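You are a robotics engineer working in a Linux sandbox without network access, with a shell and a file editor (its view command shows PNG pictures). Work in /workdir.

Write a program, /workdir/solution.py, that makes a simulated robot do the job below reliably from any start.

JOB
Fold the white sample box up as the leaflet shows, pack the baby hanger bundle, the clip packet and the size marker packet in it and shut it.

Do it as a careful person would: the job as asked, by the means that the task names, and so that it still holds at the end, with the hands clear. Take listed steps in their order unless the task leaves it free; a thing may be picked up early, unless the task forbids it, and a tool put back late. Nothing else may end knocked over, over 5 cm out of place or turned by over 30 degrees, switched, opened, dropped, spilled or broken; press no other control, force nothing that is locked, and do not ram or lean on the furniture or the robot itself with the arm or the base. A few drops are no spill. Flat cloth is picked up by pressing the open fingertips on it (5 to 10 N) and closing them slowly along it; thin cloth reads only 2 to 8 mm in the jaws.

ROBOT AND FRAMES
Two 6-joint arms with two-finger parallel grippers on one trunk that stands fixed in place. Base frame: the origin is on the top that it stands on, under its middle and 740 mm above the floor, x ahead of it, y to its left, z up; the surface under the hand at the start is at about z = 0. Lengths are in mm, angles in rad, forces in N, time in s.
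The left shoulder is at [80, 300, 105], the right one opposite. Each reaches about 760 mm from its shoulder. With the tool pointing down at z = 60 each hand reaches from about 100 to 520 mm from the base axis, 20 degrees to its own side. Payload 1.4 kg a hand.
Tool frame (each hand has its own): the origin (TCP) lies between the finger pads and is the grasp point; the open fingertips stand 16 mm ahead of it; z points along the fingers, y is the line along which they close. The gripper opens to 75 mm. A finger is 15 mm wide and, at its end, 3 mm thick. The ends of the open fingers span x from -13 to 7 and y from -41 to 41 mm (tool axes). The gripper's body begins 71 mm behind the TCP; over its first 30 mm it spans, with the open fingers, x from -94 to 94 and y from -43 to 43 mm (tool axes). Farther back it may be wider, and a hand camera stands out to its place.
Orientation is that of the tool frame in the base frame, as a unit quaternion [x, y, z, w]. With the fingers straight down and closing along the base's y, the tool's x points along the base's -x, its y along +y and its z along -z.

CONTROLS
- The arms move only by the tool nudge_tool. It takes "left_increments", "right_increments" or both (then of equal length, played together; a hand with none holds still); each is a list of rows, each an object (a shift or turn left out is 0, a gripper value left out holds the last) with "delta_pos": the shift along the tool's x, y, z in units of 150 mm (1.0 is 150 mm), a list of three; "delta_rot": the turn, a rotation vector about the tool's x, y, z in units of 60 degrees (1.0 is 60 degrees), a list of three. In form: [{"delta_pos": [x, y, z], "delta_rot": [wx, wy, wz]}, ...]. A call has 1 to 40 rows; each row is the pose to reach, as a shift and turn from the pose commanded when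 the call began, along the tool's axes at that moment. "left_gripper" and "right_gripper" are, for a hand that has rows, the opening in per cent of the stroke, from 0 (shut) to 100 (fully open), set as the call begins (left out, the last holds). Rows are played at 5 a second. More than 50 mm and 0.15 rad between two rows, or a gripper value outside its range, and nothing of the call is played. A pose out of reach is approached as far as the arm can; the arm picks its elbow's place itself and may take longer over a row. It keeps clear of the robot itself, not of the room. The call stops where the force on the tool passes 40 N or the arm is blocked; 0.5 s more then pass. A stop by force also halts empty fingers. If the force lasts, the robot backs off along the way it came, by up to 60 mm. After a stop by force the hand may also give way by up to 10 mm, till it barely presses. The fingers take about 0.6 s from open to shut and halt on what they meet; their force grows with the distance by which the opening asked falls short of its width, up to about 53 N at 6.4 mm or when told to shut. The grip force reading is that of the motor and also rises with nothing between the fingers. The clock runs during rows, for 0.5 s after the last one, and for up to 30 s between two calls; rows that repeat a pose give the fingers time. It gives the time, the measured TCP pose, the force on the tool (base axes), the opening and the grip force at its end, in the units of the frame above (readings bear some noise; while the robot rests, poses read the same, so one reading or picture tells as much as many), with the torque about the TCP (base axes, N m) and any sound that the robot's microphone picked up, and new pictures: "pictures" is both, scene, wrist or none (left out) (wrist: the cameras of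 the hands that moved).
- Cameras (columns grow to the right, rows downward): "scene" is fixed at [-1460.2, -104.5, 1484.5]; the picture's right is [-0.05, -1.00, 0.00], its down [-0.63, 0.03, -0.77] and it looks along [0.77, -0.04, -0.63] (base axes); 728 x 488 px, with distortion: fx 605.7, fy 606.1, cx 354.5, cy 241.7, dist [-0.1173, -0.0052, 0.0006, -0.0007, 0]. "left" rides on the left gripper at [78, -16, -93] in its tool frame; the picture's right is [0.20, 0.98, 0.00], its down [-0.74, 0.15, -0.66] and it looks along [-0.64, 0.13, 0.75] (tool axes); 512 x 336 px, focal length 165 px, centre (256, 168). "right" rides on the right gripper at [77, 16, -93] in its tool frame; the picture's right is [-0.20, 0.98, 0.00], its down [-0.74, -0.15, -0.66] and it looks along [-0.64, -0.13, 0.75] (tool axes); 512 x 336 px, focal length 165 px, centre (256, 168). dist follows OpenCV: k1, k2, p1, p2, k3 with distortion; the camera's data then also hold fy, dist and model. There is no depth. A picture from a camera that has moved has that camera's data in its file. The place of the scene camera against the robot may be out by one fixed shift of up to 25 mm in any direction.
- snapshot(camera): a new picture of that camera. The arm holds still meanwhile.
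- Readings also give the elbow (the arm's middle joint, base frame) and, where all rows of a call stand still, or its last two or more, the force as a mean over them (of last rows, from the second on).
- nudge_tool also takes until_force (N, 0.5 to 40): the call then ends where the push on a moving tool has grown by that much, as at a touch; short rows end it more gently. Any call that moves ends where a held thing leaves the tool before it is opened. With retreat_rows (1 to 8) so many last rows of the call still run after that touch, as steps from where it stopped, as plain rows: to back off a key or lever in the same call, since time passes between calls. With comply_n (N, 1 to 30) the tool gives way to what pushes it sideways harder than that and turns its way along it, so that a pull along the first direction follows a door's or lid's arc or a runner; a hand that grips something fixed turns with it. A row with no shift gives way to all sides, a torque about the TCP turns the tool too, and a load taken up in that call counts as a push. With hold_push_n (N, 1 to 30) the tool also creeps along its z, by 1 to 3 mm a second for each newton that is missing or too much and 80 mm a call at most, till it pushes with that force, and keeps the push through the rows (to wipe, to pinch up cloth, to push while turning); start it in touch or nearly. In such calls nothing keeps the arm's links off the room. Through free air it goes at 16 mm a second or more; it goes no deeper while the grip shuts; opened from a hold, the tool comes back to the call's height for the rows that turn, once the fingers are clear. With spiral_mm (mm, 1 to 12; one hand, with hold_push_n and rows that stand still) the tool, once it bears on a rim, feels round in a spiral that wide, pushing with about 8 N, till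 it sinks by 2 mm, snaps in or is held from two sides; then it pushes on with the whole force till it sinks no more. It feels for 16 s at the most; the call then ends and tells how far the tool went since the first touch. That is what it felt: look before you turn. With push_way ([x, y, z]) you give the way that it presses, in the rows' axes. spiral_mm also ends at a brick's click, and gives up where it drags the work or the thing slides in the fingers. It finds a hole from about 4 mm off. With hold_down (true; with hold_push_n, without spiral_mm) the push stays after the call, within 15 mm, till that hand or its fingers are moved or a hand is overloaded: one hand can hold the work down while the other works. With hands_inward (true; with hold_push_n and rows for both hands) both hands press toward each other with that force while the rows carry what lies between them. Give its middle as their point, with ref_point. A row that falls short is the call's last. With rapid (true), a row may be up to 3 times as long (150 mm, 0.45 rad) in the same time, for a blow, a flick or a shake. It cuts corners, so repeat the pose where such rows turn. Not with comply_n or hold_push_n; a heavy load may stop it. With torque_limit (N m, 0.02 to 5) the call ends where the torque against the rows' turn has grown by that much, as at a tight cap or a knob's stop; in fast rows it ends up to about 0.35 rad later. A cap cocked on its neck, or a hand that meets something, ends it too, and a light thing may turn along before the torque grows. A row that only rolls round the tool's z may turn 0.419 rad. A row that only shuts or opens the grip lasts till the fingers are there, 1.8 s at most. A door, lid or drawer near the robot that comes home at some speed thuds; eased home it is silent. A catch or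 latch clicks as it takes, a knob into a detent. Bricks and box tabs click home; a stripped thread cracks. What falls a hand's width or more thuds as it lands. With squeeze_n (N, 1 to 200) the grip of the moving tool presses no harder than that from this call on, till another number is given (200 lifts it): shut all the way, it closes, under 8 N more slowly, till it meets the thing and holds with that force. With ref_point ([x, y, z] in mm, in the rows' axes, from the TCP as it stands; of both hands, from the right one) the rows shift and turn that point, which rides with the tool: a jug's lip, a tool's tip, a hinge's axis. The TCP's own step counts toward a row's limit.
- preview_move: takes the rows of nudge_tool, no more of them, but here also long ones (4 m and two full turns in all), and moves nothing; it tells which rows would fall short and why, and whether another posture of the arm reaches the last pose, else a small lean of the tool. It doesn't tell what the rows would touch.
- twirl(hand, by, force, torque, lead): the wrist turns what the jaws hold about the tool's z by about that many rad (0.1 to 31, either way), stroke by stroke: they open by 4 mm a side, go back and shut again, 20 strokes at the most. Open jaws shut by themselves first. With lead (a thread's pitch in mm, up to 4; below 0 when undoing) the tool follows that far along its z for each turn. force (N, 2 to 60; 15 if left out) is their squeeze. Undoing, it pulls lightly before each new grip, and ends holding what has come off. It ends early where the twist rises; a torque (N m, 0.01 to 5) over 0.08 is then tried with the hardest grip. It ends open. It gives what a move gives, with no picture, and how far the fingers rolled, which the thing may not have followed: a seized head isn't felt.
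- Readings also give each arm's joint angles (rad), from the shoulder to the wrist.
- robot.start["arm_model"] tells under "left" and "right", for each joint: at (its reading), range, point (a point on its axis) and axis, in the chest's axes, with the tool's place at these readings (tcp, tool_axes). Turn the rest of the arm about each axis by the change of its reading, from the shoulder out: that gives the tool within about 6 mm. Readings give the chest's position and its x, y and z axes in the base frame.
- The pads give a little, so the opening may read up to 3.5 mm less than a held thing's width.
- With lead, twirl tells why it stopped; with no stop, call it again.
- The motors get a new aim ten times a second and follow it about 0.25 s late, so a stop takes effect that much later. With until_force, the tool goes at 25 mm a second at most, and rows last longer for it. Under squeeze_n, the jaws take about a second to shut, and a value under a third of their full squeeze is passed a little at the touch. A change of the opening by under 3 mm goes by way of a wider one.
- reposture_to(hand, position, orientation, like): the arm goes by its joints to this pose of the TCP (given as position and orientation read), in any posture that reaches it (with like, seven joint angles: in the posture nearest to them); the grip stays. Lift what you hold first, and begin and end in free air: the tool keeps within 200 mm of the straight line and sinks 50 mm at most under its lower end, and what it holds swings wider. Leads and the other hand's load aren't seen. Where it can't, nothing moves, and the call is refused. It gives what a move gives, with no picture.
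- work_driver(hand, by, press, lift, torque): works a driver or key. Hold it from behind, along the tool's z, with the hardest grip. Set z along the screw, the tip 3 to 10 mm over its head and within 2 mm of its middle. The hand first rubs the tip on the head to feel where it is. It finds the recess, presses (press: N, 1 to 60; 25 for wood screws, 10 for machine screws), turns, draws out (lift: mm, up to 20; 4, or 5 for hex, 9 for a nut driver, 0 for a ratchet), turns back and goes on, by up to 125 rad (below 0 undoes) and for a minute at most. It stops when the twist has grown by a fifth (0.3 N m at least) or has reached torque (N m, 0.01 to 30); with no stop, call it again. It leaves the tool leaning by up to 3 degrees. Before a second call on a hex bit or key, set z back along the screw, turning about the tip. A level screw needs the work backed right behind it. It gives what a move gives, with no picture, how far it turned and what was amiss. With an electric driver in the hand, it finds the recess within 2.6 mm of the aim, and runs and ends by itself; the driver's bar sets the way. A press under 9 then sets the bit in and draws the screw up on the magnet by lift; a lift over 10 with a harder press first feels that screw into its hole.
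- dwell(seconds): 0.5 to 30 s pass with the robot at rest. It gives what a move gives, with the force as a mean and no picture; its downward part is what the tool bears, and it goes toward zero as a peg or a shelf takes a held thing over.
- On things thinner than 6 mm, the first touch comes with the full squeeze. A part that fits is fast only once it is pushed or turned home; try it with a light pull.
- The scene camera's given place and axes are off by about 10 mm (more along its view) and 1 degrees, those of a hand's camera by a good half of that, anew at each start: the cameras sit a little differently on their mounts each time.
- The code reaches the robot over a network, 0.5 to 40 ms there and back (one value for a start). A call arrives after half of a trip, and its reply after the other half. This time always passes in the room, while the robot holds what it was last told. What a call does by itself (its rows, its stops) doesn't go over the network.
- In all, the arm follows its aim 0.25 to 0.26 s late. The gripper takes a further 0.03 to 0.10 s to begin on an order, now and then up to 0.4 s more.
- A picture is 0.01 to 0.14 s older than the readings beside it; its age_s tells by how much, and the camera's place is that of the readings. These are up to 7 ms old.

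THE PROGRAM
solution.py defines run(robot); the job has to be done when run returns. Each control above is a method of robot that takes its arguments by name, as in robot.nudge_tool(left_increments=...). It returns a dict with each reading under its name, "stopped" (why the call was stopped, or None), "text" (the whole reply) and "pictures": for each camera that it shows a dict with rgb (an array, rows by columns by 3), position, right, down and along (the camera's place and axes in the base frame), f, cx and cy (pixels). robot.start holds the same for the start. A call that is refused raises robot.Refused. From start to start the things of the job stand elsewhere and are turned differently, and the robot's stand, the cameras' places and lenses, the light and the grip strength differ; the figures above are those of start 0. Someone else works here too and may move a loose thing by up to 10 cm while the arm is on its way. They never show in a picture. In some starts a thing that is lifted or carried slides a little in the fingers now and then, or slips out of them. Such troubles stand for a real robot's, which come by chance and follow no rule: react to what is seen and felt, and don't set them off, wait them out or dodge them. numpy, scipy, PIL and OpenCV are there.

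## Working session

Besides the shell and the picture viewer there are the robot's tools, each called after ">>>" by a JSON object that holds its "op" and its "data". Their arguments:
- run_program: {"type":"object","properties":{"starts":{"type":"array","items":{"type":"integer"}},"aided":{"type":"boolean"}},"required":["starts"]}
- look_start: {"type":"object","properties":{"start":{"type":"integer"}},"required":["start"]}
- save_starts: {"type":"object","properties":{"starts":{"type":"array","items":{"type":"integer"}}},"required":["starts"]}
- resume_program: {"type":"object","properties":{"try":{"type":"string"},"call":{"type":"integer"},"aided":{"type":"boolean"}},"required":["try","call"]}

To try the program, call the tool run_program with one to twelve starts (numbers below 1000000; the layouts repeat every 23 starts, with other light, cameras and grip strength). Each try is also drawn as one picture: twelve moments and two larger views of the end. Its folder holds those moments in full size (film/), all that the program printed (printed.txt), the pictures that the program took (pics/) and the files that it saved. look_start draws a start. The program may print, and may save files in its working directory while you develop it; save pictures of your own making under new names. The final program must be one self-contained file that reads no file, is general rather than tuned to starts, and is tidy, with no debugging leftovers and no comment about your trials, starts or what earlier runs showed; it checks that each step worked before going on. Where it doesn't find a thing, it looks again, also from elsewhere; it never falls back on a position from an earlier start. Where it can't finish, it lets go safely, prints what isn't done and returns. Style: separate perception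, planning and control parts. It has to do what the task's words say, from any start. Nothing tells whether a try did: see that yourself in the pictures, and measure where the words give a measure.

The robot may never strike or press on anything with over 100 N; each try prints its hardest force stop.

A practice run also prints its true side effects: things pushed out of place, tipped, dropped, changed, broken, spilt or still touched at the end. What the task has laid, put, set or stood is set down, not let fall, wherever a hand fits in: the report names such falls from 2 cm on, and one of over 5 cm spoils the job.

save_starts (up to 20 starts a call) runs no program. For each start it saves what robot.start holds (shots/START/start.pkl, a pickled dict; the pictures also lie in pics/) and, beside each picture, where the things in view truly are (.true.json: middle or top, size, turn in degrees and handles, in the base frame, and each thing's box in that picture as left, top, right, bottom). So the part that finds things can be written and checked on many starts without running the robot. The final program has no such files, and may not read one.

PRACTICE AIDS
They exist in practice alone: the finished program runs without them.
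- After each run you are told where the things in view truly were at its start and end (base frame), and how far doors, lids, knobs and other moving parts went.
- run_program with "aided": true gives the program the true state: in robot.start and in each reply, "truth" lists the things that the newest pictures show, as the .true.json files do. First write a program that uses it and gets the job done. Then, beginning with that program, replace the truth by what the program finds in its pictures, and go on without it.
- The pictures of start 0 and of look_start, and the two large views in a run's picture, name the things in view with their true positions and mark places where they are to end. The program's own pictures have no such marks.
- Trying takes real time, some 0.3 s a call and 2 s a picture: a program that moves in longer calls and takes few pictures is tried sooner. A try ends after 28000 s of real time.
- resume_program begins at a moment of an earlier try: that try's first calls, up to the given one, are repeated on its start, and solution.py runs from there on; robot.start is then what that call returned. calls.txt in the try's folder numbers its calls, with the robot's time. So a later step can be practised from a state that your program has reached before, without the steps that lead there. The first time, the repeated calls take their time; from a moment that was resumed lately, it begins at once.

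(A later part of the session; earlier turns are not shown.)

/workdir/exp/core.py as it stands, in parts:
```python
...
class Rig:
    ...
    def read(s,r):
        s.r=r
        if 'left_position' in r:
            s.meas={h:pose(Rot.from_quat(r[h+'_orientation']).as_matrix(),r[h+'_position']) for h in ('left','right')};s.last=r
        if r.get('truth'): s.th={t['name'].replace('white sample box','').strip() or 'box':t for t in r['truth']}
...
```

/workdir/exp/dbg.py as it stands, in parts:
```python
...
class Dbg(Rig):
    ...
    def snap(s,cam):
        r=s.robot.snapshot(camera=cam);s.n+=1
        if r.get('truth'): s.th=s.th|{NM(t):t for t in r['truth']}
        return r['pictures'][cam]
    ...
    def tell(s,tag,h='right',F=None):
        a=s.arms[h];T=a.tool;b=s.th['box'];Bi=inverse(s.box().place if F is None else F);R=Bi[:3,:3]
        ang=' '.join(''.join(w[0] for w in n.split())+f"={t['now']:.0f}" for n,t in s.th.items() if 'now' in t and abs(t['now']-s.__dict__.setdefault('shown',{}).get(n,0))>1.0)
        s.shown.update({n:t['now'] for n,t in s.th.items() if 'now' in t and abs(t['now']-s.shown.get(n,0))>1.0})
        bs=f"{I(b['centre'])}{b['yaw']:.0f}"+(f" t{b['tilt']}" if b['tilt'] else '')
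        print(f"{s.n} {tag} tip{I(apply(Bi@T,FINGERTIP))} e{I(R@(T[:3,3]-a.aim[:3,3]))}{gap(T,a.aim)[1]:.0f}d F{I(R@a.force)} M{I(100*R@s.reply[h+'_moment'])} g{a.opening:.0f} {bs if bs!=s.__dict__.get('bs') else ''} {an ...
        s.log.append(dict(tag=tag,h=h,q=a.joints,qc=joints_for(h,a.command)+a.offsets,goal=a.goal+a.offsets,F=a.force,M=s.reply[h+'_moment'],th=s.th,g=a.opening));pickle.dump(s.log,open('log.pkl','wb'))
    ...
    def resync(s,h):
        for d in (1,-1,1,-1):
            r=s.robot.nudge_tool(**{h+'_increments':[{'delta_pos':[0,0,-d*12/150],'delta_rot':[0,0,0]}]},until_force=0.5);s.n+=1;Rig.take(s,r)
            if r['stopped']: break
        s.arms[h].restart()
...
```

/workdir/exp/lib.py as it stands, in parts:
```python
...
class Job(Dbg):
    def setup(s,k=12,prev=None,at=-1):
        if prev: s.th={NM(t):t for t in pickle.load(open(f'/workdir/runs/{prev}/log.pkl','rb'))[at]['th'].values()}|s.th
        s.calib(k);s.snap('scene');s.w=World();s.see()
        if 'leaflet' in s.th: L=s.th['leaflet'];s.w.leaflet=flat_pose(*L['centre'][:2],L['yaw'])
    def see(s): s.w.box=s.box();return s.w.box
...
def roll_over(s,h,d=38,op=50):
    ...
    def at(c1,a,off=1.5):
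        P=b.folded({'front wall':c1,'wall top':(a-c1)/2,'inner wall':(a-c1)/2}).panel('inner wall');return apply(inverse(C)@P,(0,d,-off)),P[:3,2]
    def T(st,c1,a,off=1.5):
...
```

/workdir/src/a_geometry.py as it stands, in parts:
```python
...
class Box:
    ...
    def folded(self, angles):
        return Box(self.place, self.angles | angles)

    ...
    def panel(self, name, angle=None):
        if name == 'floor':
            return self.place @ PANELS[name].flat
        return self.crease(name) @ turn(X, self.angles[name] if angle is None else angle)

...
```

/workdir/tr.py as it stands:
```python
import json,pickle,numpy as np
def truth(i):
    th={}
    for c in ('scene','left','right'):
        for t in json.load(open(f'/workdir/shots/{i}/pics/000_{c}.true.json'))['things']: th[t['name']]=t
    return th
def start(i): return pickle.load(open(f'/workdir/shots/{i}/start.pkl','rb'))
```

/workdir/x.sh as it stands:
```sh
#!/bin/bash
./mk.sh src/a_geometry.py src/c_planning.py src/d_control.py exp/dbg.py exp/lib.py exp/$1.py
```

>>> {"op": "resume_program", "data": {"try": "022_start12", "call": 55, "aided": true}}

```text
start 12: the program ran to its end; ended at 264 s after 69 calls; force stops 0; side effects: samples lid is still touched; picture: runs/027_start12/film.png
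truly, at the start (base frame, mm): white sample box middle [320.0, -315.0, 2.0], turned 53.0 degrees; baby hanger bundle middle [210.0, 102.0, 8.0], turned 49.0 degrees; white sample box inside top [319.0, -314.0, 3.0], turned 53.0 degrees; clip packet middle [310.0, 314.0, 9.0], turned -21.0 degrees; size marker packet middle [537.0, -549.0, 9.0], turned -139.0 degrees; white sample box right side middle [405.0, -203.0, 2.0], turned to 0.0 degrees (shut 90.0, open 0.0); white sample box front wall middle [417.0, -388.0, 2.0], turned to -0.0 degrees (shut 90.0, open 0.0); white sample box right front ear middle [499.0, -274.0, 2.0], turned to -0.0 degrees (shut 90.0, open 0.0); white sample box wall top middle [443.0, -408.0, 2.0], turned to -0.0 degrees (shut 90.0, open 0.0); white sample box inner wall middle [468.0, -427.0, 2.0], turned to -0.0 degrees (shut 90.0, open 0.0); white sample box back wall middle [224.0, -242.0, 2.0], turned to -0.0 degrees (shut 90.0, open 0.0); white sample box right back ear middle [311.0, -132.0, 2.0], turned to 0.0 degrees (shut 90.0, open 0.0); leaflet middle [572.0, -137.0, 133.0], turned -34.0 degrees; white sample box left side middle [236.0, -427.0, 2.0], turned to 0.0 degrees (shut 90.0, open 0.0); white sample box left front ear middle [330.0, -498.0, 2.0], turned to -0.0 degrees (shut 90.0, open 0.0); white sample box left back ear middle [142.0, -356.0, 2.0], turned to 0.0 degrees (shut 90.0, open 0.0)
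truly, at the end (base frame, mm): white sample box middle [324.0, -380.0, 2.0], turned 48.0 degrees; baby hanger bundle middle [210.0, 102.0, 8.0], turned 49.0 degrees; white sample box inside top [322.0, -379.0, 3.0], turned 48.0 degrees; clip packet middle [310.0, 314.0, 9.0], turned -21.0 degrees; size marker packet middle [537.0, -549.0, 9.0], turned -139.0 degrees; white sample box inner wall middle [426.0, -471.0, 71.0], turned to 58.1 degrees (shut 90.0, open 0.0); white sample box right lid wing middle [231.0, -123.0, 2.0], turned to 0.2 degrees (shut 90.0, open 0.0); white sample box lid middle [148.0, -222.0, 1.0], turned to 0.0 degrees (shut 90.0, open 0.0); white sample box wall top middle [427.0, -472.0, 41.0], turned to 0.9 degrees (shut 90.0, open 0.0); white sample box front wall middle [409.0, -456.0, 20.0], turned to 39.9 degrees (shut 90.0, open 0.0); white sample box lid flap middle [65.0, -148.0, 2.0], turned to 0.1 degrees (shut 90.0, open 0.0); white sample box right front ear middle [455.0, -377.0, 36.0], turned to 75.4 degrees (shut 90.0, open 0.0); white sample box left front ear middle [335.0, -511.0, 36.0], turned to 75.1 degrees (shut 90.0, open 0.0); white sample box right back ear middle [315.0, -213.0, 30.0], turned to -0.6 degrees (shut 90.0, open 0.0); white sample box back wall middle [234.0, -299.0, 2.0], turned to -0.1 degrees (shut 90.0, open 0.0); white sample box right side middle [402.0, -292.0, 30.0], turned to 78.2 degrees (shut 90.0, open 0.0)
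truly, parts that move: white sample box right side turns from 90 (shut) to 0 (open) degrees: 0 at the start, 0 to 87.4 on the way, 78.2 at the end; white sample box front wall turns from 90 (shut) to 0 (open) degrees: -0 at the start, -0.4 to 83.9 on the way, 39.9 at the end; white sample box right front ear turns from 90 (shut) to 0 (open) degrees: -0 at the start, -0.9 to 138.1 on the way, 75.4 at the end; white sample box wall top turns from 90 (shut) to 0 (open) degrees: -0 at the start, -1.1 to 13 on the way, 0.9 at the end; white sample box inner wall turns from 90 (shut) to 0 (open) degrees: -0 at the start, -0 to 111.5 on the way, 58.1 at the end; white sample box back wall turns from 90 (shut) to 0 (open) degrees: -0 at the start, -1.1 to 2.1 on the way, -0.1 at the end; white sample box right back ear turns from 90 (shut) to 0 (open) degrees: 0 at the start, -1.1 to 0 on the way, -0.6 at the end; white sample box left side turns from 90 (shut) to 0 (open) degrees: 0 at the start, 0 to 80.1 on the way, 79.4 at the end
19 -10 3] g23  iw=77 wt=4
28 roll tip[19 -151 0] e[2 10 -9]3d F[1 -3 11] M[11 -3 5] g2 [325 -383 2]48 iw=110 wt=7
29 deep tip[19 -151 0] e[2 1 -4]1d F[-1 -4 9] M[5 -16 27] g3  iw=112
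30 back tip[19 -158 3] e[1 -5 1]1d F[0 4 4] M[0 1 -4] g3  iw=85 wt=2
32 out tip[15 -152 55] e[-2 0 -4]1d F[1 -4 0] M[-8 -8 3] g70 [322 -380 2]48 iw=63
  choose left ((50, 240), 15, 0) cost 0.0 margin 25 clear 24 own 160
36 pin tip[51 250 7] e[1 9 4]2d F[3 4 24] M[10 -2 2] g0  
  choose right (90, 1, 35, 135) cost 3.5 margin 2 clear 8 own 114
38 at tip[89 -127 34] e[0 -1 4]1d F[1 -1 2] M[1 -1 -5] g70 [322 -381 2]48 rfe=3 rs=81 bw=-1
39 grip tip[86 -129 34] e[0 -4 4]2d F[1 1 1] M[3 6 -6] g2 [324 -380 2]48 rfe=35 rs=85 bw=0
40 over tip[82 -54 34] e[-1 -2 3]1d F[3 -8 4] M[58 -15 -8] g2  rfe=138 rs=87
43 out tip[73 -103 84] e[-1 -4 2]1d F[-6 5 -2] M[-4 -3 9] g20  rfe=75 rs=85
  choose right (90, 1, 0, 100) cost 0.2 margin 8 clear 29 own 99
45 at tip[-116 -118 30] e[0 0 2]0d F[-1 0 2] M[3 7 9] g35  
46 grip tip[-113 -120 29] e[3 -1 1]1d F[-1 -1 6] M[5 2 6] g2  ls=79
47 over tip[-84 -81 33] e[3 0 1]1d F[0 -4 3] M[-14 -2 -12] g2  lfe=102
50 out tip[-97 -108 76] e[4 -2 -5]1d F[0 0 -3] M[-7 -1 -8] g20  lfe=54
  choose right (90, 0, 71.0, 135) cost 0.0 margin 14 clear 17 own 143
52 at tip[-75 -100 36] e[-1 3 0]0d F[-1 0 1] M[5 5 7] g53  
53 grip tip[-74 -101 35] e[-1 2 -1]0d F[-2 1 4] M[8 18 7] g2  lfe=70 bw=-1
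54 over tip[-87 -56 33] e[-1 -2 0]0d F[-1 -7 2] M[23 10 3] g2  lfe=138 bw=-0
57 out tip[-81 -102 82] e[1 -2 -3]1d F[1 -1 -4] M[-2 6 -5] g20  lfe=75
58 ears tip[-81 -102 82] e[1 -2 -3]1d F[1 -1 -4] M[-2 6 -5] g20  
  choose right (s0 l0 f0) cost 0.0 margin 12 clear 17 own 24
60 at tip[1 -157 31] e[1 1 2]0d F[-1 8 -2] M[-5 2 -2] g75  
61 grip tip[0 -158 33] e[0 -1 4]1d F[0 8 -1] M[-2 20 -5] g2  iw=81 wt=4 fw=1
62 up tip[1 -145 45] e[1 -2 -5]0d F[2 -8 0] M[2 -2 13] g2 [324 -380 5]48 t2 iw=94 wt=6 fw=6 bw=2
63 up tip[2 -134 75] e[2 -9 5]2d F[1 -9 1] M[-2 5 26] g2 [323 -379 20]48 t8 iw=98 wt=7 fw=10 l=6
64 up tip[2 -119 96] e[2 -15 15]4d F[0 -10 4] M[-17 9 44] g2 [322 -378 28]48 t11 iw=95 fw=22 l=9
65 up tip[1 -74 79] e[1 3 -2]1d F[1 -4 3] M[-12 11 7] g2 [324 -380 2]48 iw=54 wt=2 l=0 fw=84 rfe=88 lfe=88 rs=78 bw=-0
66 held tip[1 -74 79] e[1 3 -2]1d F[0 -6 4] M[-10 3 13] g2  
67 rest tip[0 -137 71] e[0 -2 0]1d F[0 5 -2] M[-7 3 -3] g2  iw=59 fw=39 rfe=75 lfe=75
69 out tip[2 -132 105] e[2 -3 -3]1d F[0 -1 -3] M[-8 0 -1] g20  
70 end tip[2 -132 105] e[2 -3 -3]1d F[0 -1 -3] M[-8 0 -1] g20
```

```bash
cd /workdir && head -22 runs/027_start12/printed.txt | cut -c1-130; tail -2 runs/027_start12/calls.txt
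```

```text
  choose right (s-20 l0 f0) cost 0.7 margin 10 clear 8 own 18
9 pinch tip[20 -185 -1] e[0 -1 -3]1d F[-1 -1 18] M[31 12 4] g58 [320 -382 2]48 rs=84 ls=80 rbe=-1
10 roll tip[21 -175 14] e[1 6 -4]2d F[0 -5 11] M[42 11 18] g57  iw=22 wt=13
11 roll tip[21 -165 24] e[0 5 -5]1d F[-1 4 13] M[27 6 0] g52 [319 -382 2]48 iw=55 wt=9
12 creep tip[20 -165 25] e[0 4 -4]1d F[-2 3 12] M[25 -2 1] g51 [320 -382 2]48 iw=57 wt=7
14 unroll tip[21 -191 4] e[1 -3 1]1d F[-1 4 0] M[-4 4 -2] g75  iw=30 wt=-1
16 pinch tip[22 -178 0] e[2 0 -3]1d F[-1 -2 20] M[54 -4 6] g54 [321 -382 2]48 wt=1
17 roll tip[22 -176 5] e[2 6 -5]1d F[0 -3 18] M[42 7 17] g51 [320 -382 2]48 iw=43
18 roll tip[21 -174 11] e[1 6 -5]1d F[0 -3 13] M[33 -2 15] g47 [319 -381 2]48 iw=54 wt=4
19 roll tip[21 -169 15] e[1 5 -4]1d F[0 -2 10] M[29 5 -2] g46  iw=66 wt=6
20 roll tip[21 -165 21] e[1 5 -2]1d F[-2 5 15] M[31 3 -2] g46  iw=81
21 roll tip[20 -162 21] e[1 5 -3]1d F[-2 4 14] M[22 8 -4] g45 [320 -381 2]48 iw=87
22 creep tip[20 -161 22] e[1 4 -2]0d F[-2 3 12] M[22 5 6] g45 [321 -382 2]48 iw=88
24 unroll tip[19 -191 4] e[2 -6 1]2d F[-1 5 1] M[-2 6 -3] g75 [324 -382 2]48 iw=46 wt=0
26 pinch tip[20 -174 0] e[3 2 -3]1d F[0 -1 19] M[30 7 0] g44  
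27 roll tip[20 -162 2] e[2 11 -7]3d F[0 0 17] M[19 -10 3] g23  iw=77 wt=4
28 roll tip[19 -151 0] e[2 10 -9]3d F[1 -3 11] M[11 -3 5] g2 [325 -383 2]48 iw=110 wt=7
29 deep tip[19 -151 0] e[2 1 -4]1d F[-1 -4 9] M[5 -16 27] g3  iw=112
30 back tip[19 -158 3] e[1 -5 1]1d F[0 4 4] M[0 1 -4] g3  iw=85 wt=2
32 out tip[15 -152 55] e[-2 0 -4]1d F[1 -4 0] M[-8 -8 3] g70 [322 -380 2]48 iw=63
  choose left ((50, 240), 15, 0) cost 0.0 margin 25 clear 24 own 160
36 pin tip[51 250 7] e[1 9 4]2d F[3 4 24] M[10 -2 2] g0  
123 264.4 s nudge_tool
124 264.4 s snapshot
```

View /workdir/runs/027_start12/film.png

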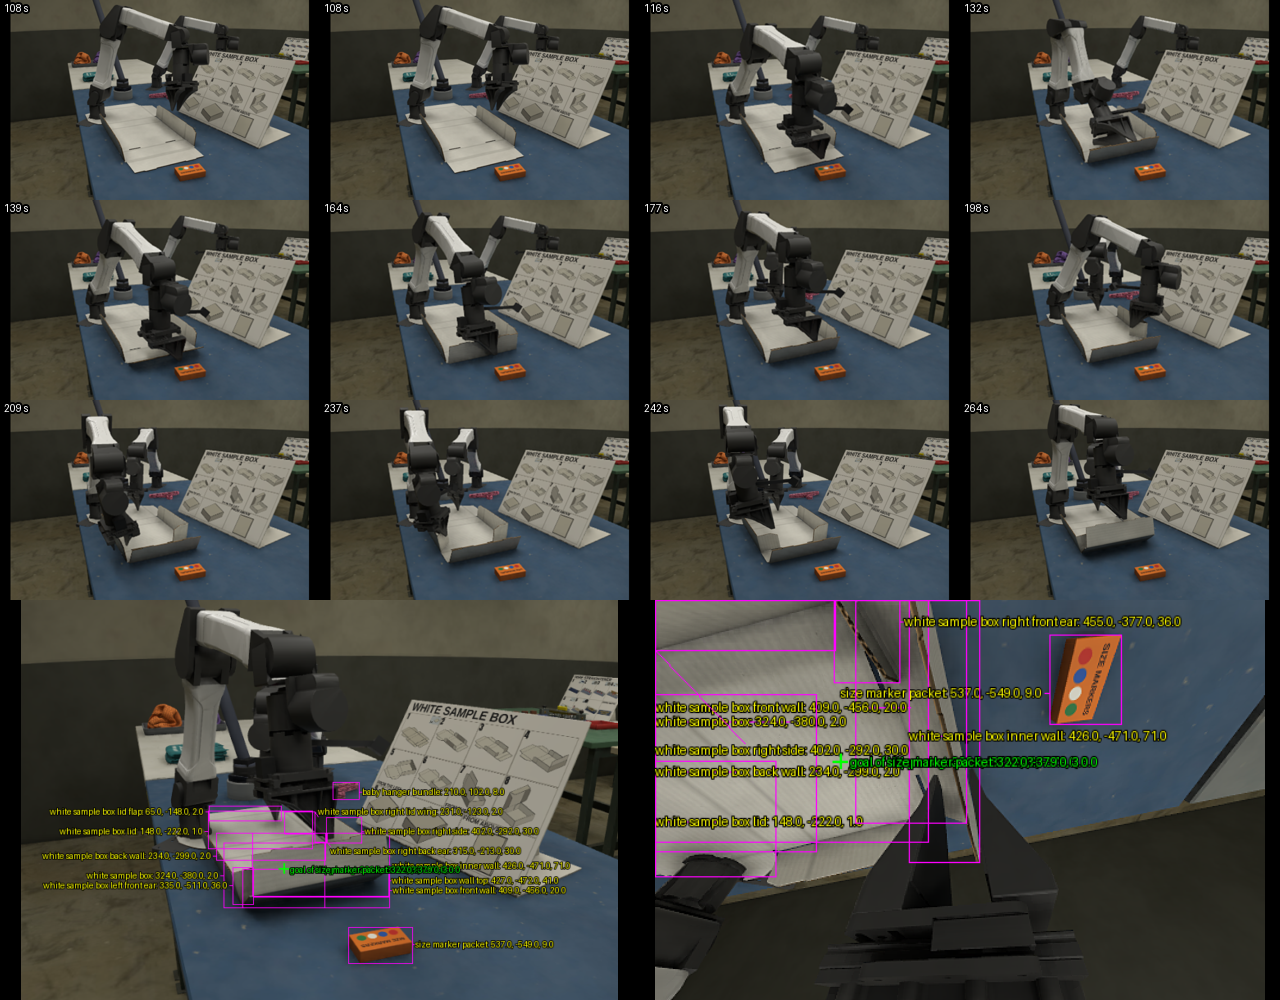

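```bash
cd /workdir
cat > exp/x9.py <<'EOF'
def main(robot):
    g=Job(robot);g.setup(prev='027_start12');h='right';A=g.arms[h];g.resync(h);b=g.see()
    g.roll_over(h);g.snap('right');g.tell('end')
EOF
python3 - <<'EOF'
s=open('exp/lib.py').read()
s=s.replace("P=b.folded({'front wall':c1,'wall top':(a-c1)/2,'inner wall':(a-c1)/2}).panel('inner wall');return apply","c2=max(0,a-c1-60)*.6;P=b.folded({'front wall':c1,'wall top':c2,'inner wall':a-c1-c2}).panel('inner wall');return apply")
open('exp/lib.py','w').write(s)
EOF
./x.sh x9 && python3 exp/fake.py 027_start12 -1
```

```text
  choose right (s0 l10 f0) cost 7.0 margin -2 clear 16 own 139
     (s0 l10 f0) m[-2 7 13 17 21 23 23 23] c[56 56 51 52 37 24 16 17] own[139 162 170 166 165 164 163 165]
sim 17.6 cpu 0.7370269298553467
```

>>> {"op": "resume_program", "data": {"try": "027_start12", "call": 124, "aided": true}}

```text
start 12: the program ran to its end; ended at 282 s after 13 calls; force stops 0; side effects: samples flap is still touched; picture: runs/028_start12/film.png
truly, at the start (base frame, mm): white sample box middle [320.0, -315.0, 2.0], turned 53.0 degrees; baby hanger bundle middle [210.0, 102.0, 8.0], turned 49.0 degrees; white sample box inside top [319.0, -314.0, 3.0], turned 53.0 degrees; clip packet middle [310.0, 314.0, 9.0], turned -21.0 degrees; size marker packet middle [537.0, -549.0, 9.0], turned -139.0 degrees; white sample box right side middle [405.0, -203.0, 2.0], turned to 0.0 degrees (shut 90.0, open 0.0); white sample box front wall middle [417.0, -388.0, 2.0], turned to -0.0 degrees (shut 90.0, open 0.0); white sample box right front ear middle [499.0, -274.0, 2.0], turned to -0.0 degrees (shut 90.0, open 0.0); white sample box wall top middle [443.0, -408.0, 2.0],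 turned to -0.0 degrees (shut 90.0, open 0.0); white sample box inner wall middle [468.0, -427.0, 2.0], turned to -0.0 degrees (shut 90.0, open 0.0); white sample box back wall middle [224.0, -242.0, 2.0], turned to -0.0 degrees (shut 90.0, open 0.0); white sample box right back ear middle [311.0, -132.0, 2.0], turned to 0.0 degrees (shut 90.0, open 0.0); leaflet middle [572.0, -137.0, 133.0], turned -34.0 degrees; white sample box left side middle [236.0, -427.0, 2.0], turned to 0.0 degrees (shut 90.0, open 0.0); white sample box left front ear middle [330.0, -498.0, 2.0], turned to -0.0 degrees (shut 90.0, open 0.0); white sample box left back ear middle [142.0, -356.0, 2.0], turned to 0.0 degrees (shut 90.0, open 0.0)
truly, at the end (base frame, mm): white sample box middle [421.0, -446.0, 2.0], turned 49.0 degrees; baby hanger bundle middle [210.0, 102.0, 8.0], turned 49.0 degrees; white sample box inside top [420.0, -445.0, 3.0], turned 49.0 degrees; clip packet middle [310.0, 314.0, 9.0], turned -21.0 degrees; size marker packet middle [537.0, -549.0, 9.0], turned -139.0 degrees; white sample box lid flap middle [158.0, -220.0, 2.0], turned to -0.1 degrees (shut 90.0, open 0.0); white sample box left side middle [346.0, -534.0, 30.0], turned to 81.4 degrees (shut 90.0, open 0.0); white sample box back wall middle [330.0, -368.0, 2.0], turned to -0.0 degrees (shut 90.0, open 0.0); white sample box lid middle [242.0, -292.0, 2.0], turned to 0.0 degrees (shut 90.0, open 0.0); white sample box right lid wing middle [324.0, -191.0, 2.0], turned to 0.2 degrees (shut 90.0, open 0.0); white sample box right side middle [497.0, -358.0, 30.0], turned to 81.0 degrees (shut 90.0, open 0.0); white sample box inner wall middle [512.0, -524.0, 78.0], turned to 62.2 degrees (shut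 90.0, open 0.0); white sample box left back ear middle [256.0, -458.0, 30.0], turned to -0.8 degrees (shut 90.0, open 0.0); white sample box left front ear middle [435.0, -573.0, 35.0], turned to 80.6 degrees (shut 90.0, open 0.0); white sample box front wall middle [504.0, -518.0, 24.0], turned to 51.6 degrees (shut 90.0, open 0.0); white sample box wall top middle [520.0, -531.0, 50.0], turned to 0.4 degrees (shut 90.0, open 0.0)
truly, parts that move: white sample box right side turns from 90 (shut) to 0 (open) degrees: 0 at the start, 0 to 86.9 on the way, 81 at the end; white sample box front wall turns from 90 (shut) to 0 (open) degrees: -0 at the start, -0.3 to 92.3 on the way, 51.6 at the end; white sample box right front ear turns from 90 (shut) to 0 (open) degrees: -0 at the start, -0.9 to 138.1 on the way, 102.1 at the end; white sample box wall top turns from 90 (shut) to 0 (open) degrees: -0 at the start, -0.9 to 13 on the way, 0.4 at the end; white sample box inner wall turns from 90 (shut) to 0 (open) degrees: -0 at the start, -0 to 109.9 on the way, 62.2 at the end; white sample box back wall turns from 90 (shut) to 0 (open) degrees: -0 at the start, -1.2 to 2.1 on the way, -0 at the end; white sample box right back ear turns from 90 (shut) to 0 (open) degrees: 0 at the start, -1.1 to 0 on the way, -0.6 at the end; white sample box left side turns from 90 (shut) to 0 (open) degrees: 0 at the start, 0 to 81.4 on the way, 81.4 at the end
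  choose right (s0 l10 f0) cost 6.9 margin -2 clear 16 own 140
     (s0 l10 f0) m[-2 7 13 17 21 23 23 23] c[58 58 53 53 37 24 16 17] own[140 162 170 166 165 163 162 165]
4 at tip[-3 -182 77] e[-2 0 -6]0d F[-1 -1 1] M[-4 3 -5] g50 [323 -380 2]48 iw=58 fw=40 lfe=75 rfe=75 rs=78 ls=79
5 push tip[-2 -97 78] e[-2 20 -15]6d F[-1 -7 3] M[1 1 7] g50  iw=75 wt=3 fw=77 lfe=86 rfe=86 ls=75
6 push tip[-4 -62 64] e[-4 26 -23]8d F[-1 -8 5] M[9 -3 5] g50 [322 -380 2]48 iw=80 wt=4 fw=92 lfe=103 rfe=99 rs=77
7 push tip[-5 -65 61] e[-5 14 -6]3d F[-2 -3 15] M[38 6 5] g50  iw=83 ls=77
8 push tip[-6 -67 59] e[-6 13 8]3d F[-3 6 23] M[70 24 15] g51  iw=85
9 push tip[-9 -66 63] e[6 -34 25]10d F[-1 8 18] M[45 15 5] g50 [376 -406 2]49 iw=87 ls=78 rs=78
10 push tip[-11 -65 68] e[8 -72 36]19d F[0 7 7] M[22 -3 9] g50 [414 -435 2]50 iw=88 rfe=98
11 pinch tip[-6 -29 54] e[9 -55 28]15d F[0 -7 10] M[-21 3 -2] g0 [421 -446 2]49 iw=90 wt=8 lfe=104 rfe=102 ls=81 rs=81
12 open tip[-5 -13 50] e[10 -39 24]11d F[0 -3 6] M[-20 4 -5] g30  iw=91
13 out tip[-14 30 82] e[2 0 -4]2d F[-1 0 -2] M[-6 -8 -3] g30  iw=62 lfe=81 fw=52 wt=0
14 end tip[-14 30 82] e[2 0 -4]2d F[-1 0 -2] M[-6 -8 -3] g30
```

```bash
cd /workdir; ls; ls src exp; wc -l src/*.py exp/*.py
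```

```text
__pycache__
a1.py
a2.py
a3.py
a4.py
a5.py
a6.py
a7.py
exp
lay.py
mk.sh
mont.py
pics
pv.py
runs
shots
solution.py
src
start0
topv.py
tr.py
v
x.sh
exp:
core.py
dbg.py
e1.py
e2.py
e3.py
fake.py
lib.py
x1.py
x2.py
x3.py
x4.py
x5.py
x6.py
x7.py
x8.py
x9.py

src:
a_geometry.py
c_planning.py
d_control.py
  241 src/a_geometry.py
  169 src/c_planning.py
  123 src/d_control.py
  111 exp/core.py
   43 exp/dbg.py
   23 exp/e1.py
   12 exp/e2.py
   17 exp/e3.py
   31 exp/fake.py
  131 exp/lib.py
   40 exp/x1.py
   39 exp/x2.py
   11 exp/x3.py
   14 exp/x4.py
    6 exp/x5.py
   17 exp/x6.py
    8 exp/x7.py
    9 exp/x8.py
    3 exp/x9.py
 1048 total
```

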